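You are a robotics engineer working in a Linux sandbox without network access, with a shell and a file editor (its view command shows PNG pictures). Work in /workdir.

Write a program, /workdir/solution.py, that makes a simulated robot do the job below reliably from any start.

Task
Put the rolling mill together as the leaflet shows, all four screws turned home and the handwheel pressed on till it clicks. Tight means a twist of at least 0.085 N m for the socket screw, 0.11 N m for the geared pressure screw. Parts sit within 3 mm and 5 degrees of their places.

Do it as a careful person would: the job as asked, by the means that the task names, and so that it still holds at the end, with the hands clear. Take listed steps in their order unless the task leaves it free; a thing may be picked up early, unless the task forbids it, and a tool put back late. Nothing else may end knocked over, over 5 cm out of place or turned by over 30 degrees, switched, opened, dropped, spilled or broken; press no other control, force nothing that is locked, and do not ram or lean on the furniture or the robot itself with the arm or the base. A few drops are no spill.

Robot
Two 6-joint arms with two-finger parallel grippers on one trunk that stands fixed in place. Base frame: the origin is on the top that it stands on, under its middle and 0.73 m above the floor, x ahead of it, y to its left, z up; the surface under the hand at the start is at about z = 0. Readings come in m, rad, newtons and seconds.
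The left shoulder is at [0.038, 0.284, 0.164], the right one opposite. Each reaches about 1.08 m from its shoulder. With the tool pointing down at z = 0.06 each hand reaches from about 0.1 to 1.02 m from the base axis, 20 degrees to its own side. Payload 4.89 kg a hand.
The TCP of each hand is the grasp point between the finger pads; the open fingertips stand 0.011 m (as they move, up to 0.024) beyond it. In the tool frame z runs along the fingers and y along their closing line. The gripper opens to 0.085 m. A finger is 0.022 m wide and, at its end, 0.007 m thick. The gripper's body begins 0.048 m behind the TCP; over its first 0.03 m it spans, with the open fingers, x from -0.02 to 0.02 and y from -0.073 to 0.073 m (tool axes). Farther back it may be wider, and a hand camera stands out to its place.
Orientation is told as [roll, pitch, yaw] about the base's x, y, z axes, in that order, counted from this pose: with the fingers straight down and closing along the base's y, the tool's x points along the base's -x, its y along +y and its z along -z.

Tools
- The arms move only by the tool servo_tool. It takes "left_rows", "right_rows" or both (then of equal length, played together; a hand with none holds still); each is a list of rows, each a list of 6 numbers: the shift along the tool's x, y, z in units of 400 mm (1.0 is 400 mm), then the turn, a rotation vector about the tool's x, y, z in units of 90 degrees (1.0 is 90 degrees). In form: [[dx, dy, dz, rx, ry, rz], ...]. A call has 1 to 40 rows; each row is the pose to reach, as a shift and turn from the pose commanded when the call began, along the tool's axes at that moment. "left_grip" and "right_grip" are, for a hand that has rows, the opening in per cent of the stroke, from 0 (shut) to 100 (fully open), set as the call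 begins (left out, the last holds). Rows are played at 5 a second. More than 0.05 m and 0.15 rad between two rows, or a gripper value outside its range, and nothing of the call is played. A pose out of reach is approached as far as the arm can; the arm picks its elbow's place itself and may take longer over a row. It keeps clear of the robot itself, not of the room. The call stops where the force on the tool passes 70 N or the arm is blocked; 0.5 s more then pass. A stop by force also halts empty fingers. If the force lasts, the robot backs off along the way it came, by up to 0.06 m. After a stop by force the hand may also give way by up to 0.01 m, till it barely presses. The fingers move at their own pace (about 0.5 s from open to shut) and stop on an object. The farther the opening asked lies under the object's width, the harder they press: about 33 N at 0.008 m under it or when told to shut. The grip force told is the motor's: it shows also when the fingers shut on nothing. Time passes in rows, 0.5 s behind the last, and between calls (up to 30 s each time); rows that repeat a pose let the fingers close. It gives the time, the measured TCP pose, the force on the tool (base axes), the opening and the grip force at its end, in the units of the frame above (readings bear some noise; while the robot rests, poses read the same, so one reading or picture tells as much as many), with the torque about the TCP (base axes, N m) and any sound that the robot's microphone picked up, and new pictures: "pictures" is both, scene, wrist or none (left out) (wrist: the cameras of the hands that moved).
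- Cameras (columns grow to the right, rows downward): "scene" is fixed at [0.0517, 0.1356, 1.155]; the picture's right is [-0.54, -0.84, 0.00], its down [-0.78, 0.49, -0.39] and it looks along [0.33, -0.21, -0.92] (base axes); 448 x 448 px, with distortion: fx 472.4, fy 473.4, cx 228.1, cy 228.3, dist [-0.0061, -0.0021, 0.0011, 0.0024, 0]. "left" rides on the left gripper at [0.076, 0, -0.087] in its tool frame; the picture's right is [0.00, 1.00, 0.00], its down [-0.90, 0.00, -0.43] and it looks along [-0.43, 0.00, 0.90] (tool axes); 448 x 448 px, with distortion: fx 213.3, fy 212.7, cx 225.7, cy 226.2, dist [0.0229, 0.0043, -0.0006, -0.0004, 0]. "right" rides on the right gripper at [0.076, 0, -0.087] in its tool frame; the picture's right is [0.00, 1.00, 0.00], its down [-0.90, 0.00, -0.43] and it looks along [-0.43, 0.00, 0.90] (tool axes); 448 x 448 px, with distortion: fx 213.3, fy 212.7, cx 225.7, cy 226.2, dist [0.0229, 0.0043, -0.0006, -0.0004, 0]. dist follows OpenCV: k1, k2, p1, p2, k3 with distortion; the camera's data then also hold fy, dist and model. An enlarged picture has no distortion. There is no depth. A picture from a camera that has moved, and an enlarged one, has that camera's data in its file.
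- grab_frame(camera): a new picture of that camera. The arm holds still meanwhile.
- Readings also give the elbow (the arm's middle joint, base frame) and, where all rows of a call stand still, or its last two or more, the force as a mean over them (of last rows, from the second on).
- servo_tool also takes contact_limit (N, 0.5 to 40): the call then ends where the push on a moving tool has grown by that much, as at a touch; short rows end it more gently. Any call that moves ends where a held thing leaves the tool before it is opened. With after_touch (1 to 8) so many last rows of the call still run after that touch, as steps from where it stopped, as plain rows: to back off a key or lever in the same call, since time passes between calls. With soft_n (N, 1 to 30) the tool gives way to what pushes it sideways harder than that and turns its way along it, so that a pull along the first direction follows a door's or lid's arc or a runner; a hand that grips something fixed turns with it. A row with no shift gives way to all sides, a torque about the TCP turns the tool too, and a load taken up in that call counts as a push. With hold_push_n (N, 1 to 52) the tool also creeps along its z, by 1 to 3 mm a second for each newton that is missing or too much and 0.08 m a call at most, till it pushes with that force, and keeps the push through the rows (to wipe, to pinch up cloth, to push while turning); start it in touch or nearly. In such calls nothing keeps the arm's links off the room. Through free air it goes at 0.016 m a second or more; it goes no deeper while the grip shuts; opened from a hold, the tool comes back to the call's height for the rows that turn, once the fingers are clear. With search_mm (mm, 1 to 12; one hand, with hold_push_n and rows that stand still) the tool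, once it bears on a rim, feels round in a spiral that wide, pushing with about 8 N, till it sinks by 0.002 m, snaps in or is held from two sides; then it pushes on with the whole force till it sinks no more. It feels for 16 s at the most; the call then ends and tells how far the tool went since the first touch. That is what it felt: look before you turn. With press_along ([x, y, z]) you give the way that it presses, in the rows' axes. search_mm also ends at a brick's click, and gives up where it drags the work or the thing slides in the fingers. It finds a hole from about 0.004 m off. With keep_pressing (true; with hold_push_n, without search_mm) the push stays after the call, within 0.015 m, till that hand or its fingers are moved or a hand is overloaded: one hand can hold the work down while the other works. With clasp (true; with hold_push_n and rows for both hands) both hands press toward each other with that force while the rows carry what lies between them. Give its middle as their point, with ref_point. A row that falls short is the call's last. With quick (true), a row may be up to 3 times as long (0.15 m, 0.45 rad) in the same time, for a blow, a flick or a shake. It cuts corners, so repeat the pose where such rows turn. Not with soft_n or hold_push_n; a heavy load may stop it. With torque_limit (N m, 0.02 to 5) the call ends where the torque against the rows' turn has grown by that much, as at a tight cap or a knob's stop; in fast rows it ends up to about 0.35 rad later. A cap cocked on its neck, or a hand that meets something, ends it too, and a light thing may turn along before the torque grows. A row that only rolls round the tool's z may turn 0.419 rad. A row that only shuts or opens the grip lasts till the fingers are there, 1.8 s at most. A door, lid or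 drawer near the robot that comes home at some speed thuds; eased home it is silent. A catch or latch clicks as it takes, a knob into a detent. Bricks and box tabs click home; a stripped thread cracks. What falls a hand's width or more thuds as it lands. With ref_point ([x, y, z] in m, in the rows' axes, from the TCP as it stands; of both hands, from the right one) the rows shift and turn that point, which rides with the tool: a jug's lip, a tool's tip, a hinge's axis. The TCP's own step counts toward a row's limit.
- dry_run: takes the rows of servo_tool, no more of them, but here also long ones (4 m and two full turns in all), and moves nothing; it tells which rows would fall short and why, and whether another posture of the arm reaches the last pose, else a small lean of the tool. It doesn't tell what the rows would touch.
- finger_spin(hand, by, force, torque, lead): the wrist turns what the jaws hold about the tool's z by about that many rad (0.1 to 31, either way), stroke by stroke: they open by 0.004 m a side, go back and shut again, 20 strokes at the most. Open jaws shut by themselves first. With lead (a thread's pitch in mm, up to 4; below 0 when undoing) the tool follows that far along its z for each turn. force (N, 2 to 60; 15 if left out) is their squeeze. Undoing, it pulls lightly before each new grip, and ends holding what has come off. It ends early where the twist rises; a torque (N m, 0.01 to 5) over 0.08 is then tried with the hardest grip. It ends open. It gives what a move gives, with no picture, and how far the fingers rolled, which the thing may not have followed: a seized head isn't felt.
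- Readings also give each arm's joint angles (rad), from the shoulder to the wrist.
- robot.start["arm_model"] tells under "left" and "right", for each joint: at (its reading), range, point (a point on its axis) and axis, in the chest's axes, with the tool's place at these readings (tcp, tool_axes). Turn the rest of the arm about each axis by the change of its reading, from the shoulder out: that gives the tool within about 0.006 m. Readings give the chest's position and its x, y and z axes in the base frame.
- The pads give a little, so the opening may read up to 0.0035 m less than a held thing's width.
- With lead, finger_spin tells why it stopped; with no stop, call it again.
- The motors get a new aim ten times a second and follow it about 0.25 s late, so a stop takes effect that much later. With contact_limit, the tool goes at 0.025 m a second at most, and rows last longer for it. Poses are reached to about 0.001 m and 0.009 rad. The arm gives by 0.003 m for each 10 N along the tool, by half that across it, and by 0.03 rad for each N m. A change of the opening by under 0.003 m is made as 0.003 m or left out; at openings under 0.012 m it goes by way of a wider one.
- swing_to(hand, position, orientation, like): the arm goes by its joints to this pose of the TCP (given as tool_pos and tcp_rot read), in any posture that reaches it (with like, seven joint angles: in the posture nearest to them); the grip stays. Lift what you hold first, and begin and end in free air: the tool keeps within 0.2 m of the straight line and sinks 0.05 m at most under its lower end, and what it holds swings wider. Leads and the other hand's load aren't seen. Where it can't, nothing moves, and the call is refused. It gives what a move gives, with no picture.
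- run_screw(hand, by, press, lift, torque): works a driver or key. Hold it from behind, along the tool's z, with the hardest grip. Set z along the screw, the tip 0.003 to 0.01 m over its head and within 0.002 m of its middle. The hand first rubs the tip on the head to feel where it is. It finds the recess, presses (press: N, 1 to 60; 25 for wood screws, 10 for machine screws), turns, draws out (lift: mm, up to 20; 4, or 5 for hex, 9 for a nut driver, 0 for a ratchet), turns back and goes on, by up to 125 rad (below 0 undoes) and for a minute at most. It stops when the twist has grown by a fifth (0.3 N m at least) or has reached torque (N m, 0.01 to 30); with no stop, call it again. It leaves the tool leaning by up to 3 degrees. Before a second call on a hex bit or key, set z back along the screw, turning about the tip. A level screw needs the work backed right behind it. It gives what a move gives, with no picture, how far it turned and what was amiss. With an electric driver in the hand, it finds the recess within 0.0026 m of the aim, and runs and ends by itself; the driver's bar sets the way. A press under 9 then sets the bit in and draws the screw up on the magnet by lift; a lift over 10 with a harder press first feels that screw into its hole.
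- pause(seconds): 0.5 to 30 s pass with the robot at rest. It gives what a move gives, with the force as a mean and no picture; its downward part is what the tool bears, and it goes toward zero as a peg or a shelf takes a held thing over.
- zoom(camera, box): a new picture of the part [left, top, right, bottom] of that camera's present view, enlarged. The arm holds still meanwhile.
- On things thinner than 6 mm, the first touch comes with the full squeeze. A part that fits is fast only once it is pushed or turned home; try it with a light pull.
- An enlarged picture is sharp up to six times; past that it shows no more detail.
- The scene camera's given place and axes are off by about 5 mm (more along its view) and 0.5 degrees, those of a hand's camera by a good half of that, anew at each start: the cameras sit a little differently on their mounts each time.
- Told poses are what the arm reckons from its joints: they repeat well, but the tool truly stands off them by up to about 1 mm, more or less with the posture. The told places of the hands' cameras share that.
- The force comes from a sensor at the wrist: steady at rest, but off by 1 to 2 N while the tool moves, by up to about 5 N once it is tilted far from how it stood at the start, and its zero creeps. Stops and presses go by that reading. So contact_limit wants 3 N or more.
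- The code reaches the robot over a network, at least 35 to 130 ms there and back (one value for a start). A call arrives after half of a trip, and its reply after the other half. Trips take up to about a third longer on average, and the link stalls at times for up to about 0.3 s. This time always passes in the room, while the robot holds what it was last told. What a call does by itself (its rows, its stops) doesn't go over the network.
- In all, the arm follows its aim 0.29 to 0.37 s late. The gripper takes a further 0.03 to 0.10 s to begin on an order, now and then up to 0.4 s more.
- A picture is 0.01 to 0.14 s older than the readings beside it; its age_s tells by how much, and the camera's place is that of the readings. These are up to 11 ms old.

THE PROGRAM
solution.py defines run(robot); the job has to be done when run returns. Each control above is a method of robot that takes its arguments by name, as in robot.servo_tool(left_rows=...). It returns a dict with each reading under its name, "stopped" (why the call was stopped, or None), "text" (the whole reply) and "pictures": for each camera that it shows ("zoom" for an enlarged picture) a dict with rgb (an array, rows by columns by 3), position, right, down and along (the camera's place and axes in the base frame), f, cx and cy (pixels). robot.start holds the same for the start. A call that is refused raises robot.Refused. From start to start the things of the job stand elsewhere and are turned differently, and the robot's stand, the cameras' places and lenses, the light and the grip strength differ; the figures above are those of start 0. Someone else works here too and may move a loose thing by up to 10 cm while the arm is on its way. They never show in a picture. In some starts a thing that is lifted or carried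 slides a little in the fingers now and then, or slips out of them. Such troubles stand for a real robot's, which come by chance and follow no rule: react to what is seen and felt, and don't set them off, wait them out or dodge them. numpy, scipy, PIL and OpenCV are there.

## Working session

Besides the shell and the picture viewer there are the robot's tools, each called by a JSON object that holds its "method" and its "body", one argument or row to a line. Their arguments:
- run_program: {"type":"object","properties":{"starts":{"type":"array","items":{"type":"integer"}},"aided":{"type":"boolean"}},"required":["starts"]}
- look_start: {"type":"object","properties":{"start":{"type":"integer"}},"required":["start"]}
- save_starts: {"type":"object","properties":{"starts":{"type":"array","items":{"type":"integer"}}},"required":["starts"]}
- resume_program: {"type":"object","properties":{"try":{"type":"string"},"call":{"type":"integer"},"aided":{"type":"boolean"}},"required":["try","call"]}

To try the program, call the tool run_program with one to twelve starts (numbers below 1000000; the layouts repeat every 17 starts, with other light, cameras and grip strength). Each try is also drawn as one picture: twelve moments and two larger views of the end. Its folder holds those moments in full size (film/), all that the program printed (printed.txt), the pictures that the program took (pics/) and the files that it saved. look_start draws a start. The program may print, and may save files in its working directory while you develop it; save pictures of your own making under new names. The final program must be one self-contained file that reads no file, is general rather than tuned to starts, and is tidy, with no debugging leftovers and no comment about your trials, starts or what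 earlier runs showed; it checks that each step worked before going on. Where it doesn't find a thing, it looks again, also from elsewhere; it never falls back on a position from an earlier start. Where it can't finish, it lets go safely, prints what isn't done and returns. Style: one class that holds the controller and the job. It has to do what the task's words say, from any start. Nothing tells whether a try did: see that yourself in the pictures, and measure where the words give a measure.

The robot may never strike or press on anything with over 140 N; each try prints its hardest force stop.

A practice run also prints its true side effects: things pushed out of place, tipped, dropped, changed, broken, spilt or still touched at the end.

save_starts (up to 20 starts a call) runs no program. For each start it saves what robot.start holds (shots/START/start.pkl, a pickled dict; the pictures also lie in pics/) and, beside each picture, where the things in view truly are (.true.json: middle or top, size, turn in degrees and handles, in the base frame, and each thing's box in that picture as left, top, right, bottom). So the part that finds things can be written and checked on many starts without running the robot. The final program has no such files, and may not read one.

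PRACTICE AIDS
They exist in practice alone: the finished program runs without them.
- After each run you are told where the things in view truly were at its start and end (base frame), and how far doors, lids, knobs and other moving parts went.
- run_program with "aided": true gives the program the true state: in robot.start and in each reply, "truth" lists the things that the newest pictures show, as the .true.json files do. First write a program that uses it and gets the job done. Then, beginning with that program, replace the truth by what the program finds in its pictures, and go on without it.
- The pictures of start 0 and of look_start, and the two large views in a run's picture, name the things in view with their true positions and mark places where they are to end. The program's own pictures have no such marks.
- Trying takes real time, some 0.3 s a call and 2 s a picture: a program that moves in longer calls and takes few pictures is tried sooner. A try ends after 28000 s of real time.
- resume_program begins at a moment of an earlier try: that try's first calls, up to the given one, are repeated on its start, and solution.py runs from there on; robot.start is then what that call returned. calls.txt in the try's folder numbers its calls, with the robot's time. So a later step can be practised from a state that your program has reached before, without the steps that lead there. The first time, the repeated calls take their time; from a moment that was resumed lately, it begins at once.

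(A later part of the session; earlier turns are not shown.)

```bash
cd /workdir && cat src/35_finding.py src/40_posing.py
```

```text
# ---------------------------------------------------------------- finding things in a picture

def lens(pic):
    """The matrix that takes directions in the base frame to the picture's pixels."""
    return np.array([[pic.f, 0, pic.centre[0]], [0, pic.f, pic.centre[1]], [0, 0, 1]]) @ pic.pose[:3, :3].T


def on_plane(pic, xy, height):
    """Where the rays through these pixels meet a level plane."""
    xy, eye = np.asarray(xy, float), pic.pose[:3, 3]
    rays = np.concatenate([xy, np.ones_like(xy[..., :1])], -1) @ inv(lens(pic)).T
    return eye + rays * (height - eye[2]) / np.minimum(rays[..., 2:], -0.2)


def from_above(tiles):
    """One picture that looks straight down, put together from enlarged ones taken from the same place."""
    eye = tiles[0].pose[:3, 3]
    corners = np.vstack([on_plane(t, [(0, 0), (448, 0), (0, 448), (448, 448)], 0.0) for t in tiles]) - eye
    pixel = eye[2] / 650
    low, high = (v.clip(-eye[2], eye[2]) / pixel for v in (corners.min(0), corners.max(0)))
    size = (int(high[0] - low[0]), int(high[1] - low[1]))
    raw = dict(position=eye, right=X, down=-Y, along=-Z, f=650.0, cx=-low[0], cy=high[1], rgb=np.zeros((*size[::-1], 3), np.uint8))
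    blank, free = picture(raw), np.zeros(size[::-1], np.uint8)
    for tile in tiles:
        warp = lens(blank) @ inv(lens(tile))
        clear = 1 - silhouette(tile.own, tile)
        inside = cv2.warpPerspective(cv2.copyMakeBorder(clear[1:-1, 1:-1], 1, 1, 1, 1, cv2.BORDER_CONSTANT), warp, size,
                                     flags=cv2.INTER_NEAREST)
        rgb, both = cv2.warpPerspective(tile.rgb, warp, size).astype(np.float32), (inside & free) > 0
        if both.sum() > 200:
            rgb *= np.median((raw["rgb"][both] + 1.0) / (rgb[both] + 1.0))
        raw["rgb"][inside > 0] = rgb[inside > 0].clip(0, 255)
        free |= inside
    pic = picture(raw)
    pic.camera = tiles[0].told
    pic.hand, pic.own, pic.free = tiles[0].hand, [], cv2.erode(free, np.ones((5, 5), np.uint8)) > 0
    return pic


def paint(mask, solid, pose, pic, corner=(0, 0), scale=1.0, value=1):
    """Fills the part of the mask that the solid covers."""
    def pixels(outline, z):
        points = apply(pose @ solid.pose, np.c_[outline, np.full(len(outline), z)])
        return np.round((project(pic, points) - corner) * scale * 8).clip(-1e6, 1e6).astype(np.int32)

    ends = [[pixels(loop, z) for loop in solid.loops] for z in (solid.z0, solid.z1)]
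    if len(solid.loops) > 1 and np.ptp(solid.loops[1]) > 0.02:
        for loops in ends:
            cv2.fillPoly(mask, loops, value, shift=3)
        for a, b in zip(*ends):
            for side in np.stack([a, np.roll(a, 1, 0), np.roll(b, 1, 0), b], 1):
                cv2.fillConvexPoly(mask, side, value, shift=3)
    else:
        cv2.fillConvexPoly(mask, cv2.convexHull(np.vstack([ends[0][0], ends[1][0]])), value, shift=3)


def silhouette(placed, pic):
    """The pixels that these pairs of solids and their pose cover."""
    mask = np.zeros(pic.rgb.shape[:2], np.uint8)
    for solids, pose in placed:
        for solid in solids:
            paint(mask, solid, pose, pic)
    return mask


# Ranges of greenness, warmth and brightness, each counted from the table's.
TONES = {"table": (-0.055, 0.06, -0.2, 0.28, -1.2, 0.9), "wood": (-0.19, -0.03, 0.49, 0.95, -1.0, 0.8),
         "white": (-0.2, -0.065, -0.15, 0.32, -0.1, 2.0), "steel": (-0.2, -0.065, -0.17, 0.4, -0.8, 2.0),
         "black": (-0.26, -0.05, -0.2, 0.4, -3.0, -0.12), "blue": (-0.19, 0.0, -1.0, -0.19, -1.3, 0.9),
         "brass": (0.02, 0.3, 0.25, 1.6, -1.0, 2.0), "bronze": (-0.03, 0.17, 0.6, 2.0, -1.3, 1.2),
         "red": (-1.0, -0.24, 0.4, 2.0, -2.2, 0.6), "yellow": (0.05, 0.5, 0.6, 2.0, -0.6, 1.5),
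         "glaring brass": (-0.07, 0.3, 0.08, 1.6, 0.6, 2.0)}
CELL, PLAN_CORNER, PLAN_SIZE = 0.003, np.array([-0.06, -1.2]), (320, 720)
MISTAKEN_FOR = {"wood": {"wood"}, "blue": {"blue"}, "red": {"red"}, "dark": set(TONES) - {"wood"} | {"dark"},
                **dict.fromkeys(("white", "steel", "black"), {"white", "steel", "black", "dark"}),
                **dict.fromkeys(("brass", "bronze", "yellow"), {"brass", "bronze", "yellow"})}


def shades(pic, blur=1.0):
    red, green, blue = np.moveaxis(np.log(cv2.GaussianBlur(pic.rgb.astype(np.float32), (0, 0), blur) + 10), 2, 0)
    return np.dstack([green - (red + blue) / 2, red - blue, green])


def table_shade(pics):
    values = np.vstack([shades(pic)[pic.free][::7] for pic in pics])
    return np.median(values[(abs(values[:, 0] - 0.13) < 0.07) & (abs(values[:, 1]) < 0.35)], axis=0)


def sort_tones(pic, table, blur=1.0):
    """Notes how much each pixel looks like each material."""
    values, pic.looks = shades(pic, blur) - table, {}
    for tone, ranges in TONES.items():
        low, high = np.float32(ranges[::2]), np.float32(ranges[1::2])
        inside = np.minimum(values - low, high - values) / np.float32([0.03, 0.1, 0.25])
        pic.looks[tone] = (np.minimum(np.minimum(inside[..., 0], inside[..., 1]), inside[..., 2]) + 0.5).clip(0, 1)
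    pic.looks["table"][pic.rgb[..., 1] > 235] = 0
    pic.looks["brass"] = np.maximum(pic.looks["brass"], pic.looks["glaring brass"])
    darker = cv2.morphologyEx(values[..., 2], cv2.MORPH_BLACKHAT, cv2.getStructuringElement(cv2.MORPH_ELLIPSE, (21, 21)))
    pic.looks["dark"] = ((darker - 0.15) / 0.35).clip(0, 1) * (1 - np.maximum(pic.looks["table"], pic.looks["wood"]) * 0.7)


def cell_to_pixel(pic, height=0.0):
    """The matrix that takes the cells of the table's plan, at this height, to the picture's pixels."""
    return lens(pic) @ np.column_stack([CELL * X, CELL * Y, np.r_[PLAN_CORNER, height] - pic.pose[:3, 3]])


def on_plan(pics, layer):
    """A plan of the table with the most that any picture's layer shows in each cell."""
    return np.max([cv2.warpPerspective(np.float32(layer(pic) * pic.free), cell_to_pixel(pic), PLAN_SIZE,
                                       flags=cv2.INTER_LINEAR | cv2.WARP_INVERSE_MAP) for pic in pics], axis=0)


def table_outline(bare):
    """Corners of the table top, from the plan of where it lies bare."""
    solid = cv2.morphologyEx(np.uint8(bare > 0.5), cv2.MORPH_OPEN, np.ones((3, 3), np.uint8))
    _, labels, stats, _ = cv2.connectedComponentsWithStats(solid)
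    large = 1 + np.flatnonzero(stats[1:, cv2.CC_STAT_AREA] > 0.1 * stats[1:, cv2.CC_STAT_AREA].max())
    cells = np.argwhere(np.isin(labels, large))[:, ::-1]
    return PLAN_CORNER + CELL * cv2.boxPoints(cv2.minAreaRect(np.float32(cells)))


def leaflet_places(paper):
    """Poses of the leaflets, from a plan that is 1 where paper may lie and -1 where it doesn't."""
    half, rim = round(0.207 / CELL), 6
    stencil = np.full((2 * (half + rim), 3 * rim), -1.0, np.float32)
    stencil[rim:-rim, rim:] = 0.5
    score = cv2.matchTemplate(np.float32(paper), stencil / np.abs(stencil).sum(), cv2.TM_CCORR)
    places = []
    while score.max() > 0.6:
        row, column = np.unravel_index(score.argmax(), score.shape)
        score[max(row - 2 * half, 0):row + 2 * half] = 0
        places.append(shift(*PLAN_CORNER + CELL * (np.array([column, row + half]) + rim - 0.5)))
    return places


def clutter_places(unexplained):
    """Poses and sizes (mm) of the large patches on a plan of what covers the table."""
    patches = cv2.morphologyEx(np.uint8(unexplained > 0.5), cv2.MORPH_CLOSE, np.ones((3, 3), np.uint8))
    patches = cv2.morphologyEx(patches, cv2.MORPH_OPEN, cv2.getStructuringElement(cv2.MORPH_ELLIPSE, (23, 23)))
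    boxes = [cv2.minAreaRect(c) for c in cv2.findContours(patches, cv2.RETR_EXTERNAL, cv2.CHAIN_APPROX_SIMPLE)[0]]
    return [(shift(*PLAN_CORNER + CELL * np.array(centre)) @ turn("z", np.radians(angle)), np.add(size, 2) * CELL / MM)
            for centre, size, angle in boxes]


def emptiness(pics, point):
    """How much the pictures show only table or wood at this point."""
    seen = [sample(np.float32(np.dstack([np.maximum(pic.looks["table"], pic.looks["wood"]) * pic.free, pic.free])),
                   project(pic, [point]))[0] for pic in pics]
    return np.sum(seen, 0)[0] / (np.sum(seen, 0)[1] + 0.01)


def weigh_evidence(part_kind, pic, known):
    """Notes for each of the kind's materials 1 where it shows, -1 where it doesn't, 0 where that can't be told."""
    layers = []
    for tone in part_kind.tones:
        taken = silhouette([([s for s in t.kind.solids if s.tone in MISTAKEN_FOR[tone] | {"mixed"}], t.pose)
                            for t in known], pic)
        taken = cv2.dilate(taken, np.ones((5, 5), np.uint8)) > 0
        layers.append(np.where(taken, -0.5, 2 * pic.looks[tone] * pic.region - 1) * pic.free)
    pic.scale = min(1.0, (18 + 100 * part_kind.radius) * pic.pose[2, 3] / (part_kind.radius * pic.f))
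    pic.layers = cv2.resize(np.float32(np.dstack(layers)), None, fx=pic.scale, fy=pic.scale, interpolation=cv2.INTER_AREA)


def stencil_match(part_kind, pose, pic, slack):
    """Slides the kind's outline over the evidence by up to slack pixels; the best match and the pose there."""
    centre, scale = apply(pose, part_kind.centre), pic.scale
    middle_xy = project(pic, centre)
    xy = project(pic, apply(pose, part_kind.bulk.points[::3])) * scale
    corner = np.floor(xy.min(0)).astype(int) - 6
    size = np.ceil(xy.max(0)).astype(int) + 7 - corner
    if size.max() > 400:
        return -1.0, pose
    labels = np.zeros(size[::-1], np.uint8)
    for solid in sorted(part_kind.solids, key=lambda s: apply(pose @ s.pose, [0, 0, (s.z0 + s.z1) / 2])[2]):
        if solid.tone in part_kind.tones:
            paint(labels, solid, pose, pic, corner / scale, scale, 1 + part_kind.tones.index(solid.tone))
    layers = []
    for k in range(1, 1 + len(part_kind.tones)):
        inside = labels == k
        ring = (cv2.dilate(np.uint8(inside), np.ones((7, 7), np.uint8)) > 0) & (labels == 0)
        layers.append((inside / max(inside.sum(), 1) - ring / max(ring.sum(), 1)) * np.sqrt(inside.sum()))
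    stencil = np.float32(np.dstack(layers) / np.abs(layers).sum())
    window = cv2.warpAffine(pic.layers, np.float32([[1, 0, slack - corner[0]], [0, 1, slack - corner[1]]]),
                            tuple(int(v) for v in size + 2 * slack), flags=cv2.INTER_NEAREST)
    _, best, _, where = cv2.minMaxLoc(cv2.matchTemplate(window, stencil, cv2.TM_CCORR))
    return best, shift(*on_plane(pic, middle_xy + (np.array(where) - slack) / scale, centre[2]) - centre) @ pose


def sightings(part_kind, pic, support, rests):
    """Poses at which the picture may show a thing of this kind, each with how well its outline matches."""
    main, found = np.atleast_3d(pic.layers)[..., 0].clip(0), []
    reach = part_kind.radius * pic.f / pic.pose[2, 3] * pic.scale
    mass = cv2.GaussianBlur(main, (0, 0), 0.3 * reach) - 0.8 * cv2.GaussianBlur(main, (0, 0), 0.9 * reach)
    for _ in range(10):
        _, most, _, peak = cv2.minMaxLoc(mass)
        if most < 0.09:
            break
        cv2.circle(mass, peak, int(0.9 * reach), 0, -1)
        options = []
        for rest in rests:
            centre = apply(rest, part_kind.centre)
            height = support(on_plane(pic, np.array(peak) / pic.scale, centre[2]))
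            place = on_plane(pic, np.array(peak) / pic.scale, centre[2] + height)
            for yaw in np.arange(0, 2 * PI / rest_symmetry(part_kind, rest) - 0.01, PI / 12):
                pose = shift(*place) @ turn("z", yaw) @ shift(*-centre) @ rest
                options.append(stencil_match(part_kind, pose, pic, int(0.6 * reach)))
        for score, pose in sorted(options, key=lambda o: -o[0])[:6]:
            if score > 0.2:
                pivot = shift(*apply(pose, part_kind.centre))
                found.append(max((stencil_match(part_kind, pivot @ turn("z", a) @ inv(pivot) @ pose, pic, 4)
                                  for a in (-0.09, 0, 0.09)), key=lambda o: o[0]))
    return found


def difference(part_kind, a, b):
    """How far two poses of a thing differ, its symmetries aside."""
    centred = shift(*part_kind.centre)
    return min(apart(a @ centred, b @ symmetry @ centred) for symmetry in part_kind.symmetries)


def rest_symmetry(part_kind, rest):
    """How many times the resting thing looks the same in one turn about the vertical."""
    return sum((rest @ s @ inv(rest))[2, 2] > 0.999 for s in part_kind.symmetries)


# ---------------------------------------------------------------- telling how a thing lies

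OUTLINE, MARGIN = 20, 28


def spread_turns(count):
    """Turns that are spread evenly over all there are."""
    k = np.arange(count) + 0.5
    a, b, r, s = 2 * PI * k / np.sqrt(2), 2 * PI * k / 1.53375117, np.sqrt(k / count), np.sqrt(1 - k / count)
    return Rotation.from_quat(np.c_[r * np.sin(a), r * np.cos(a), s * np.sin(b), s * np.cos(b)]).as_matrix()


TURNS = spread_turns(4000)
SIDES = spread_turns(300)[:, 2]


def any_turns(part_kind):
    """All the ways that a thing can be turned, its symmetries aside."""
    return TURNS[np.einsum("nij,sji->ns", TURNS, np.array(part_kind.symmetries)[:, :3, :3]).argmax(1) == 0]


def resting_turns(part_kind, rest):
    return [(turn("z", yaw) @ rest)[:3, :3] for yaw in np.arange(0, 2 * PI / rest_symmetry(part_kind, rest) - 0.01, PI / 12)]


def lattice(part_kind, centre, halves, finest=0.0):
    """Places in a box, close enough together to look for this kind at each."""
    step = max(part_kind.radius / 10, finest)
    ticks = [np.arange(-int(half / step), int(half / step) + 1) * step for half in halves]
    return centre + np.stack(np.meshgrid(*ticks), -1).reshape(-1, 3)


@functools.cache
def sketch(name, side):
    """Some of a kind's edge points that show from this side, their edges' directions, and points within it."""
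    part_kind = KINDS[name]
    shape, normal = part_kind.shape, part_kind.shape.n1 + part_kind.shape.n2
    f1, f2 = shape.n1 @ SIDES[side] > 0, shape.n2 @ SIDES[side] > 0
    seen = np.flatnonzero(np.where(shape.sharp, f1 | f2, f1 != f2))
    seen = seen[~hidden(shape.solids, (shape.points + 0.06 * MM * normal)[seen], part_kind.centre + SIDES[side])]
    length = np.cumsum(shape.size[seen] * norm(np.cross(shape.along[seen], SIDES[side]), axis=1))
    seen = seen[np.searchsorted(length, (np.arange(72) + 0.5) / 72 * length[-1])]
    inward = -normal[seen] / norm(normal[seen], axis=1)[:, None] * 0.1 * part_kind.radius
    points = shape.points[seen] - part_kind.centre
    return np.vstack([points, (points + inward)[::2]]), shape.along[seen]


def clues(part_kind, pic, centre, shade, known):
    """Notes, at a scale that suits the kind, where unexplained edges run each of eight ways and where its material shows."""
    pic.scale = min(1.0, OUTLINE * norm(pic.pose[:3, 3] - centre) / (part_kind.radius * pic.f))
    small = Record(rgb=cv2.resize(pic.rgb, None, fx=pic.scale, fy=pic.scale, interpolation=cv2.INTER_AREA))
    tones = cv2.resize(pic.tones, small.rgb.shape[1::-1], interpolation=cv2.INTER_AREA)
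    right, down = (cv2.Sobel(tones, cv2.CV_32F, *order, scale=1 / 8) for order in ((1, 0), (0, 1)))
    slopes = np.array([norm(down * np.cos(a) - right * np.sin(a), axis=2) for a in np.arange(8) * PI / 8], np.float32)
    edges = (slopes - np.roll(slopes, 4, 0)).clip(0) ** 2
    edges /= edges + 0.03 ** 2
    explained = np.zeros_like(edges)
    for thing in known:
        shape, seen = thing.kind.shape, showing(thing.kind.shape, thing.pose, pic)
        a, b = (project(pic, apply(thing.pose, shape.points[seen] + s * MM * shape.along[seen])) * pic.scale for s in (-1.3, 1.3))
        for start, end, way in zip(np.int32(a), np.int32(b), bearing(b - a)):
            for k in (way - 1, way, way + 1):
                cv2.line(explained[k % 8], start.tolist(), end.tolist(), 0.85, 3)
    edges = np.array([cv2.GaussianBlur(cv2.dilate(e, np.ones((3, 3))), (0, 0), 0.8) for e in edges * (1 - explained)])
    edges -= 0.6 * cv2.GaussianBlur(edges.mean(0), (0, 0), 4)
    sort_tones(small, shade, 0.5)
    material = np.max([small.looks[tone] for tone in part_kind.tones], axis=0)
    taken = silhouette([([s for s in t.kind.solids if s.tone in MISTAKEN_FOR[part_kind.tones[0]]], t.pose) for t in known], pic)
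    free = (1 - silhouette(pic.own, pic)) * (True if pic.free is None else pic.free)
    taken, free = (cv2.resize(np.float32(mask), small.rgb.shape[1::-1]) for mask in (taken, free))
    pic.clues = np.vstack([edges, [(material - 0.4) * (1 - 0.7 * taken)]]) * free


def bearing(along):
    """Which of eight ways lines in a picture run."""
    return np.round(np.arctan2(along[:, 1], along[:, 0]) * 8 / PI).astype(int) % 8


def likely_poses(part_kind, pics, turns, places):
    """For each turn and each patch of places, how well the thing fits the pictures' clues at best, and its pose there."""
    found, patches = [], ((places - places.min(0)) // 0.07) @ [1, 50, 2500]
    for patch in np.unique(patches):
        spots, views = places[patches == patch], []
        for pic in pics:
            xy = np.int32(project(pic, spots) * pic.scale)
            corner, size = xy.min(0), np.ptp(xy, axis=0) + 1
            move = np.float32([[1, 0, MARGIN - corner[0]], [0, 1, MARGIN - corner[1]]])
            window = np.array([cv2.warpAffine(layer, move, (size + 2 * MARGIN).tolist()) for layer in pic.clues])
            views.append((np.lib.stride_tricks.sliding_window_view(window, size[::-1], (1, 2)), (xy - corner) @ [1, size[0]],
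                          (project(pic, spots.mean(0) + MM * np.eye(3)) - project(pic, spots.mean(0))) * pic.scale / MM,
                          pic.pose[:3, 3] - spots.mean(0)))
        for rotation in turns:
            scores = 0.0
            for windows, index, slope, eye in views:
                points, along = sketch(part_kind.name, np.argmax(SIDES @ (eye @ rotation)))
                x, y = np.int32(points @ rotation.T @ slope + MARGIN + 0.5).clip(0, 2 * MARGIN).T
                layers = np.r_[bearing(along @ rotation.T @ slope), np.full(len(points) - len(along), 8)]
                scores = scores + windows[layers, y, x].mean(0).ravel()[index]
            pose = shift(*spots[scores.argmax()] - rotation @ part_kind.centre)
            pose[:3, :3] = rotation
            found.append((scores.max() / len(pics), pose))
    return found


def best_apart(part_kind, scored, count, least_apart):
    """The best few of the scored poses that differ from one another."""
    kept = []
    for score, pose in sorted(scored, key=lambda s: -s[0])[:30 * count]:
        if len(kept) < count and all(difference(part_kind, pose, other) > least_apart for _, other in kept):
            kept.append((score, pose))
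    return kept


def sharpened(part_kind, pics, pose):
    """A likely pose made more exact by trying small turns and shifts of it."""
    for step in (0.12, 0.08, 0.04):
        turns = [twist([0, 0, 0, *axis * step])[:3, :3] @ pose[:3, :3] for axis in (0 * X, X, -X, Y, -Y, Z, -Z)]
        places = lattice(part_kind, apply(pose, part_kind.centre), [0.11 * part_kind.radius] * 3)
        score, pose = max(likely_poses(part_kind, pics, turns, places), key=lambda s: s[0])
    return score, pose
```

```bash
cd /workdir && cat src/50_control.py src/60_look.py src/62_close.py
```

```text
# ---------------------------------------------------------------- the controller and the job

OTHER = dict(zip(HANDS, reversed(HANDS)))
PARKING = {hand: [upright(x, y * side, 0.45) for x, y in ((0.38, 0.6), (0.22, 0.8), (-0.05, 0.78))]
           for hand, side in zip(HANDS, (1, -1))}
PARKED = {hand: [limbs(hand, joints(hand, place)) for place in PARKING[hand]] for hand in HANDS}
OVERVIEWS = ([(0.5, -0.62), (0.28, -0.85), (0.33, -0.38), (0.25, -0.08), (0.5, -0.15), (0.5, 0.2), (0.3, 0.22)],
             [(0.42, 0.35), (0.25, 0.05), (0.55, 0.05), (0.4, -0.25), (0.55, -0.38), (0.3, -0.62), (0.48, -0.85)])
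STAND_OFF = 0.1
FAIR, SURE = 0.34, 0.45
DABS = 1.4 * MM * np.array(sorted(itertools.product(range(-2, 3), range(-1, 2)), key=lambda d: np.hypot(d[0], 1.8 * d[1])))[:11]


class RollingMill:
    """Finds the parts of the rolling mill and puts it together. A step that goes wrong raises RuntimeError."""

    def __init__(self, robot):
        self.robot = robot
        self.readings = dict(robot.start)
        self.cameras = {}
        for hand in HANDS:
            pic = picture(robot.start["pictures"][hand])
            self.cameras[hand] = Record(mount=inv(self.tool(hand)) @ pic.told, f=pic.f, centre=pic.centre,
                                        error=np.eye(4), frame=None, shade=None)
        self.aims = {hand: self.tool(hand) for hand in HANDS}
        self.things = []
        self.frame = self.bare = self.outline = None
        self.table, self.wall = 0.0, np.inf
        self.held, self.clicked = None, False
        self.barred = {hand: [] for hand in HANDS}

    # ------------------------------------------------------------ moving

    def call(self, control, **arguments):
        reply = getattr(self.robot, control)(**arguments)
        self.readings.update(reply)
        self.clicked |= any(sound in str(reply.get("heard")) for sound in ("click", "snap"))
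        return reply

    def tool(self, hand):
        pose = shift(*self.readings[hand + "_tool_pos"])
        pose[:3, :3] = Rotation.from_euler("xyz", self.readings[hand + "_tcp_rot"]).as_matrix()
        return pose @ DOWN

    def angles(self, hand):
        return np.delete(self.readings[hand + "_joint angles"], 2)

    def width(self, hand):
        return self.readings[hand + "_width"] / MM

    def rows(self, hand, poses):
        back, rows = inv(self.aims[hand]), [np.zeros(6)]
        for pose in poses:
            row = untwist(back @ pose)
            other_way = row[3:] * (1 - 2 * PI / max(norm(row[3:]), 1e-9))
            row[3:] = min(row[3:], other_way, key=lambda r: norm(r - rows[-1][3:]) + 9 * (norm(row[3:]) < 1e-6) * norm(r))
            rows.append(row)
        return {hand + "_rows": (np.array(rows[1:]) / ROW_UNITS).tolist()}

    def play(self, hand, poses, **options):
        """Goes through the poses; tells whether it got through without a stop."""
        for first in range(0, len(poses), 18):
            batch = poses[first:first + 18]
            stopped = self.call("servo_tool", **self.rows(hand, batch), **options)["stopped"]
            aim, tool = batch[-1], self.tool(hand)
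            if stopped:
                aim = min(spaced([self.aims[hand]] + batch, 0.0005, 0.005), key=lambda p: apart(p, tool))
            # The arm reaches its aim only to within its resolution, which is not worth correcting for.
            error = untwist(inv(aim) @ tool)
            self.aims[hand] = aim @ twist(error - 0.75 * error.clip(-RESOLUTION, RESOLUTION))
            self.check_hold(hand)
            if stopped or ("hold_push_n" not in options and (norm(error[:3]) > 0.005 or norm(error[3:]) > 0.02)):
                return False
        return True

    def check_hold(self, hand):
        if self.held and self.held.hand == hand:
            self.held.part.pose = self.tool(hand) @ self.held.grip
            if self.width(hand) < self.held.width - 5:
                part, self.held = self.held.part, None
                part.state = "lost"
                raise RuntimeError(f"the {part.kind.name} slipped out")

    def fingers(self, hand, width):
        self.call("servo_tool", **{hand + "_rows": [[0.0] * 6], hand + "_grip": float(np.clip(width / 0.85, 0, 100))})

    def glide(self, hand, goal, limit=None, stride=0.02):
        """A straight move, which ends at a push of limit newtons; tells whether it got there."""
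        options = {"contact_limit": limit} if limit else {}
        return self.play(hand, spaced([self.aims[hand], goal], stride, 0.12), **options)

    def scenery(self, *left_out):
        left_out += (self.held.part,) if self.held else ()
        return gather([(TRUNK, np.eye(4))] + [(t.kind.bulk, t.pose) for t in self.things
                                              if t.state != "lost" and not any(t is o for o in left_out)])

    def clearance(self, world, hand, tool, width, load=(), enough=0.03, other_arm=None):
        """How far the arm, the gripper and its load keep from the things around; below zero if out of reach."""
        q = joints(hand, tool, 0.04)
        if q is None:
            return -1.0
        balls = limbs(hand, q)
        spine = balls.spine
        arm = min(distances(world, spine).min(), spine[:, 2].min(), self.wall - spine[:, 0].max()) - ARM_RADIUS
        arm = min(arm, max(between(balls, other) for other in other_arm or PARKED[OTHER[hand]]) - 0.025)
        hand_alone = apply(tool, gripper(round(width)).points)
        if hand_alone[:, 2].min() < self.table - MM:
            return -1.0
        arm = min(arm, 3 * own_room(hand, balls, hand_alone[::3]), 3 * (distances(TRUNK, balls.centres[4:15], slice(3)).min() - 0.035))
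        moving = gather([(gripper(round(width)), tool)] + [(bulk, tool @ grip) for bulk, grip in load])
        return min(arm, self.wall - moving.points[:, 0].max(), gap(moving, world, enough))

    def shortfall(self, hand, path):
        """Why the arm itself could not follow the path, or None."""
        poses = spaced([self.aims[hand]] + path, 0.1, 0.35)
        return self.robot.dry_run(**self.rows(hand, poses[:40])).get(f"{hand} hand would fall short")

    def route(self, hand, goal, then=()):
        """Legs of a way to the goal over everything on the table, or None."""
        start, world, width = self.aims[hand], self.scenery(), self.width(hand)
        load = [(self.held.part.kind.bulk, self.held.grip)] if self.held and self.held.hand == hand else []
        outline = gather([(gripper(round(width)), np.eye(4))] + load).points
        other_arm = limbs(OTHER[hand], self.angles(OTHER[hand]))

        def room(pose):
            return self.clearance(world, hand, pose, width, load, other_arm=[other_arm])

        def clear(leg, most):
            need = max(min(most, room(leg[0]), room(leg[-1])) - 2 * MM, min(room(start), 0.0) - MM)
            return all(room(pose) > need for pose in spaced(leg, 0.02, 0.2))

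        def exits(pose, height):
            """Clear ways up to the height: straight, slanting, or back along the fingers first."""
            outward = (pose[:3, 3] - apply(MIRROR[hand], SHOULDER)) * [1, 1, 0]
            ways = [(0, 0, 0), (0, 0.1, 0), (0.06, 0, 0), (0, 0.18, 0), (0, -0.1, 0), (0, 0, 0.2)]
            for back, out, ahead in ways if height else ways[:1]:
                first = pose @ shift(z=-back)
                rise = max(0.0, height - apply(first, outline)[:, 2].min())
                top = shift(*out * outward / norm(outward) + [ahead, 0, rise]) @ first
                if room(top) > (0.012 if 0 < height < 0.29 else -0.005) and clear([pose, first, top], 0.006):
                    yield [[pose, first], [first, top]]

        hub = upright(0.45, 0.3 * MIRROR[hand][1, 1], 0.42)
        heights = ([0.0] * int(apart(start, goal) < 0.15) + [0.14, 0.21]) * bool(self.things) + [0.29]
        for choice, via, height in itertools.product(range(3), ([], [hub]), heights if room(goal) > 0 else []):
            up, down = (list(itertools.islice(exits(pose, height), choice + 1)) for pose in (start, goal))
            if not up or not down or max(len(up), len(down)) <= choice:
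                continue
            stops = [up[-1][-1][-1], *via, down[-1][-1][-1]]
            across = [sweep(hand, a, b) for a, b in zip(stops, stops[1:])]
            if all(across) and all(clear(leg, 0.02) for leg in across):
                legs = up[-1] + across + [leg[::-1] for leg in down[-1][::-1]]
                legs = [leg for leg in legs if apart(leg[0], leg[-1]) > 1e-5] or [[start, goal]]
                trouble = self.shortfall(hand, [pose for leg in legs for pose in leg] + list(then))
                if not trouble:
                    return legs
                if "no clear posture" in trouble:
                    break
        return None

    def travel(self, hand, goal, then=()):
        """Takes the hand to the goal through free air, if there is a way, and the poses in then can follow."""
        if not any(goal is place for place in PARKING[hand]):
            self.make_way(hand, [goal, *then])
        for _ in range(3):
            legs = self.route(hand, goal, then)
            if legs is None:
                return False
            if self.play(hand, [p for leg in legs for p in spaced(leg, 0.044, 0.13) + [leg[-1]]][:-1]):
                return True
            if self.readings["stopped"]:
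                raise RuntimeError(f"the {hand} arm was stopped on its way")
        return apart(self.tool(hand), goal) < 0.015

    def make_way(self, hand, poses):
        """Parks the other arm where it leaves this one room for the poses."""
        other = OTHER[hand]
        needed = [limbs(hand, q) for q in [self.angles(hand)] + [joints(hand, pose) for pose in poses] if q is not None]
        merits = [min([between(balls, parked) for balls in needed] + [0.06]) - 0.01 * apart(self.tool(other), place)
                  for place, parked in zip(PARKING[other], PARKED[other])]
        place = PARKING[other][np.argmax(merits)]
        if apart(self.tool(other), place) > 0.03 and not self.travel(other, place):
            self.travel(hand, PARKING[hand][0])
            self.travel(other, place)
    # ------------------------------------------------------------ looking

    def enlarge(self, hand, column, row, half):
        camera = self.cameras[hand]
        half = int(np.clip(half, 37, 224))
        column, row = (int(np.clip(v, half, 448 - half)) for v in (column, row))
        reply = self.robot.zoom(camera=hand, box=[column - half, row - half, column + half, row + half])
        pic = picture(reply["pictures"]["zoom"])
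        pic.hand, pic.pose = hand, pic.told @ camera.error
        pic.own = [(jaws(self.width(hand), 2.0), self.tool(hand))]
        return pic

    def snap(self, hand, centre, radius):
        """An enlarged picture of what lies within radius of a point."""
        camera = self.cameras[hand]
        x, y, z = apply(inv(self.tool(hand) @ camera.mount), centre)
        return self.enlarge(hand, *camera.centre + camera.f * np.array([x, y]) / z, camera.f * radius / z)

    def portrait(self, hand, thing, spare=0.012):
        return self.snap(hand, middle(thing), thing.kind.radius + spare)

    def cover(self, thing, pics):
        """Notes in each picture what may stand in front of the thing."""
        for pic in pics:
            eye, ray = pic.pose[:3, 3], middle(thing) - pic.pose[:3, 3]
            pic.covers = list(pic.own)
            for other in self.things:
                nearest = eye + ray * np.clip((middle(other) - eye) @ ray / (ray @ ray), 0, 1)
                if other is not thing and other.state != "lost" \
                        and norm(middle(other) - nearest) < other.kind.radius + thing.kind.radius:
                    pic.covers.append((other.kind.solids, other.pose))

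    def match(self, thing, pics, sigma, reaches=(12, 6, 3), axes=np.eye(3), starts=(np.eye(4),)):
        """The thing's pose that fits the pictures best, and how well it does."""
        self.cover(thing, pics)
        poses = [fit(thing.kind.shape, thing.pose @ start, pics, sigma, reaches, axes) for start in starts]
        scores = [agreement(thing.kind.shape, pose, pics) for pose in poses]
        return poses[int(np.argmax(scores))], max(scores)

    def set_frame(self, pose):
        """Takes the frame to stand at this pose, and the table to be as high as its foot."""
        for thing in self.things:
            thing.pose = pose @ thing.seat if thing.state == "mounted" else shift(z=pose[2, 3] - self.table) @ thing.pose
        self.frame.pose, self.table = pose, pose[2, 3]

    def calibrate(self, hand):
        """Finds how the hand's camera sits on its mount from views all round the frame."""
        camera, shape, pics = self.cameras[hand], self.frame.kind.shape, []
        views = [viewpoint(middle(self.frame), 0.28, yaw, tilt)
                 for yaw, tilt in ((-1.6, 0.6), (0.0, 0.1), (0.0, 0.6), (1.6, 0.6), (2.6, 0.2), (-2.6, 0.5))]
        for view in sorted((v for v in views if joints(hand, v) is not None), key=lambda v: joints(hand, v)[5]):
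            if self.travel(hand, view):
                pics.append(self.portrait(hand, self.frame, 0.0))
        start, x, before = self.frame.pose, np.zeros(12), self.table
        sigma = np.array([0.005, 0.005, 0.002, 0.003, 0.003, 0.03] + [0.003] * 3 + [0.006] * 3)
        for reach in (20, 12, 6, 3, 3) * bool(pics):
            self.cover(self.frame, pics)
            marks = list(filter(None, (edge_marks(shape, self.frame.pose, pic, reach) for pic in pics)))
            x = solve(marks, lambda v: [project(m.pic, apply(start @ twist(v[:6]), shape.points[m.seen]),
                                                m.pic.told @ twist(v[6:])) for m in marks],
                      sigma, np.geomspace(reach / 1.7, max(reach / 4, 0.9), 6), x)
            self.set_frame(start @ twist(x[:6]))
            for pic in pics:
                pic.pose = pic.told @ twist(x[6:])
        camera.error, camera.frame = twist(x[6:]), self.frame.pose
        for thing in self.things:
            if thing.source and thing.source.hand == hand and thing is not self.frame:
                pic, point = thing.source, middle(thing)
                truly = Record(f=pic.f, centre=pic.centre, pose=pic.camera @ camera.error @ inv(pic.camera) @ pic.pose)
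                seen_at = on_plane(truly, project(pic, point - (self.table - before) * Z), point[2])
                thing.pose, thing.source = shift(*seen_at - point) @ thing.pose, None
        return pics

    def aim(self, hand):
        """Measures how the held part sits in the fingers, where it may have slid, and where the frame stands."""
        part, tool = self.held.part, self.tool(hand)
        pic, pads = self.portrait(hand, part, 0.008), tool @ at(0, 0, fingertip(self.held.width) - 6)
        reaches, axes = (24, 12, 6, 3), tool[:3, :3]
        pose, score = self.match(part, [pic], [0.003, 0.001, 0.002, 0.005, 0.06, 0.005], reaches, axes)
        if score < 0.55:
            slides = [at(*-axes[2] * [1, 0, 1] * way) @ turn("y", angle) for way in (0, 5, 10, 15, 20) for angle in (0, -0.2, 0.2, -0.4, 0.4)]
            starts = [inv(part.pose) @ pads @ slide @ inv(pads) @ part.pose for slide in slides + [turn("z", k / 8) for k in (-2, -1, 1, 2)]]
            slid, better = self.match(part, [pic], [0.003, 0.001, 0.003, 0.005, 0.06, 0.05], reaches, axes, starts)
            pose = slid if better > score + 0.08 else pose
        self.held.grip = inv(tool) @ pose
        self.set_frame(self.cameras[hand].frame)
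        pic = self.snap(hand, apply(self.frame.pose, [0, 0, 0.1]), 0.085)
        self.set_frame(self.match(self.frame, [pic], [0.002, 0.002, 0.001, 0, 0, 0.003], (8, 4, 3))[0])

    # ------------------------------------------------------------ looking closely at a loose part

    def in_sight(self, part, tool):
        """The share of the part that a hand's camera would see from this pose of the tool."""
        eye = Record(pose=shift(*apply(tool, CAMERA)), own=[])
        self.cover(part, [eye])
        points = apply(part.pose, part.kind.bulk.points[::len(part.kind.bulk.points) // 40 + 1]) + 0.002 * Z
        covered = [hidden(solids, apply(inv(pose), points), apply(inv(pose), eye.pose[:3, 3])) for solids, pose in eye.covers]
        return 1 - np.any(covered, axis=0).mean()

    def close_up(self, hand, part):
        """A close picture of a part; where the things next to it stand is measured from the same place."""
        near = [t for t in self.things if t is not part and t is not self.frame and t.state in ("loose", "fixed") and t.kind.tones
                and distances(t.kind.bulk, apply(inv(t.pose), [middle(part)])).min() < part.kind.radius + 0.05]
        wide = [self.snap(hand, middle(part), 0.16)] if near and part.state != "mounted" else []
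        for other in sorted(near, key=lambda t: -t.kind.radius) if wide else ():
            pose, score = self.match(other, wide, [0.005, 0.005, 0, 0, 0, 0.05], (12, 6, 3))
            if score > FAIR:
                other.pose, other.source = pose, None
        return self.portrait(hand, part, 0.015)

    def side_view(self, hand, part, others):
        """A close picture of the part from another side than from the other poses of the tool."""
        def direction(tool):
            ray = apply(tool, CAMERA) - middle(part)
            return ray / norm(ray)

        near, options = joints(hand, others[-1] if others else self.tool(hand)), []
        for distance, yaw, tilt in itertools.product((0.2, 0.27, 0.35), np.arange(12) * PI / 6, (0.0, 0.3, 0.6, 0.85)):
            view = viewpoint(middle(part), distance + part.kind.radius / 2, yaw, tilt)
            q = joints(hand, view, 0.1)
            if q is not None:
                parallax = min([norm(direction(view) - direction(other)) for other in others] + [0.45])
                options.append((0.3 * norm(q - near) + 8 * (distance - parallax) + 5 * (1 - self.in_sight(part, view)), view))
        world = self.scenery()
        for _, view in sorted(options, key=lambda o: o[0]):
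            if self.clearance(world, hand, view, self.width(hand)) > 0.015 and self.travel(hand, view):
                return self.close_up(hand, part)
        raise RuntimeError(f"no close view of the {part.kind.name}")

    def look_round(self, hand, part, pics, planned=()):
        """Adds side views to the pictures till two, with the planned poses of the tool, show the part unhidden."""
        for _ in range(3):
            tools = [pic.own[0][1] for pic in pics] + list(planned)
            if sum(self.in_sight(part, tool) > 0.7 for tool in tools) < 2 and len(tools) < 5:
                pics.append(self.side_view(hand, part, tools))

    def laid_on(self, part, pose, pics):
        """The part fitted to close pictures near this pose and laid in a rest if it nearly is, with how well that fits."""
        part.pose = pose
        part.pose, score = self.match(part, pics, [0.005, 0.005, 0.003, 0.1, 0.1, 0.15], (24, 12, 6, 3), starts=phases(part.kind))
        flat = settled(part.kind, part.pose, self.support(middle(part)))
        if flat is not None:
            part.pose = flat
            part.pose, score = self.match(part, pics, [0.002, 0.002, 0.001, 0, 0, 0.03], (6, 3))
        got, total = borne_out(part.kind.shape, part.pose, pics)
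        taken = any(norm(middle(twin) - middle(part)) < 0.5 * part.kind.radius
                    for twin in self.named(part.kind.name, "loose", "mounted") if twin is not part)
        sunk = distances(gather([(self.frame.kind.bulk, self.frame.pose)]), middle(part)[None]).min() < -3 * MM \
            or apply(part.pose, part.kind.bulk.points)[:, 2].min() < self.table - 3 * MM
        possible = not (taken or sunk)
        return Record(pose=part.pose, score=score * possible, merit=got * possible * (1 if flat is None else 1.05) - 0.25 * total)

    def try_guesses(self, part, pics, guesses, count):
        """Fits from the likeliest of the guessed poses, the best first."""
        fits = [self.laid_on(part, sharpened(part.kind, pics, pose)[1], pics) for _, pose in best_apart(part.kind, guesses, count, 0.03)]
        return sorted(fits, key=lambda f: -f.merit)

    def note_clues(self, hand, part, pics, centre):
        self.cover(part, pics)
        near = [t for t in self.things if t is not part and t.state != "lost" and t.kind.tones
                and norm(middle(t) - centre) < t.kind.radius + part.kind.radius + 0.1]
        for pic in pics:
            clues(part.kind, pic, centre, self.cameras[hand].shade, near)

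    def examine(self, hand, part, pics):
        """Fits a loose part to close pictures in every way that it may lie; tells whether they show it there."""
        part_kind, supposed, centre = part.kind, part.pose, middle(part)
        self.note_clues(hand, part, pics, centre)
        guesses = likely_poses(part_kind, pics, [(spin @ supposed)[:3, :3] for spin in spins("z", 2)],
                               lattice(part_kind, centre, [0.016, 0.016, 0.002]))
        for rest in part_kind.rests:
            place = [*centre[:2], self.support(centre) + apply(rest, part_kind.centre)[2]]
            guesses += likely_poses(part_kind, pics, resting_turns(part_kind, rest), lattice(part_kind, place, [0.016, 0.016, 0]))
        fits = [self.laid_on(part, supposed, pics), *self.try_guesses(part, pics, guesses, 4)]
        if max(f.score for f in fits) < SURE:
            places = lattice(part_kind, centre, [0.016, 0.016, 0.012])
            fits += self.try_guesses(part, pics, likely_poses(part_kind, pics, any_turns(part_kind), places), 5)
        best = max(fits, key=lambda f: f.merit)
        for pose in (best.pose @ flip for flip in part_kind.flips):
            if all(difference(part_kind, pose, f.pose) > 0.002 for f in fits):
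                fits.append(self.laid_on(part, pose, pics))
        best = max(fits, key=lambda f: f.merit)
        part.pose = best.pose if best.score > FAIR else supposed
        if best.score <= FAIR:
            return False
        flat = settled(part_kind, part.pose, self.support(middle(part)))
        part.pose = part.pose if flat is None else flat
        if self.in_sight(part, pics[-1].own[0][1]) > 0.8:
            part.pose = self.match(part, pics[-1:], [0.002, 0.002, 0, 0, 0, 0.03], (6, 3))[0]
        part.source = None
        return True

    def use(self, hand):
        """Goes by this hand's camera from now on."""
        if self.cameras[hand].frame is None:
            self.calibrate(hand)
        self.set_frame(self.cameras[hand].frame)

    def inspect(self, part):
        """Looks at where a part may be from two sides; tells whether it is there."""
        hand, pics = self.hand_for(middle(part)), []
        self.use(hand)
        self.look_round(hand, part, pics)
        return self.examine(hand, part, pics)

    def hand_for(self, point):
        """The hand that is best placed to look at a point."""
        return min(HANDS, key=lambda hand: -point[1] * MIRROR[hand][1, 1] + 0.3 * (self.cameras[hand].frame is None))
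```

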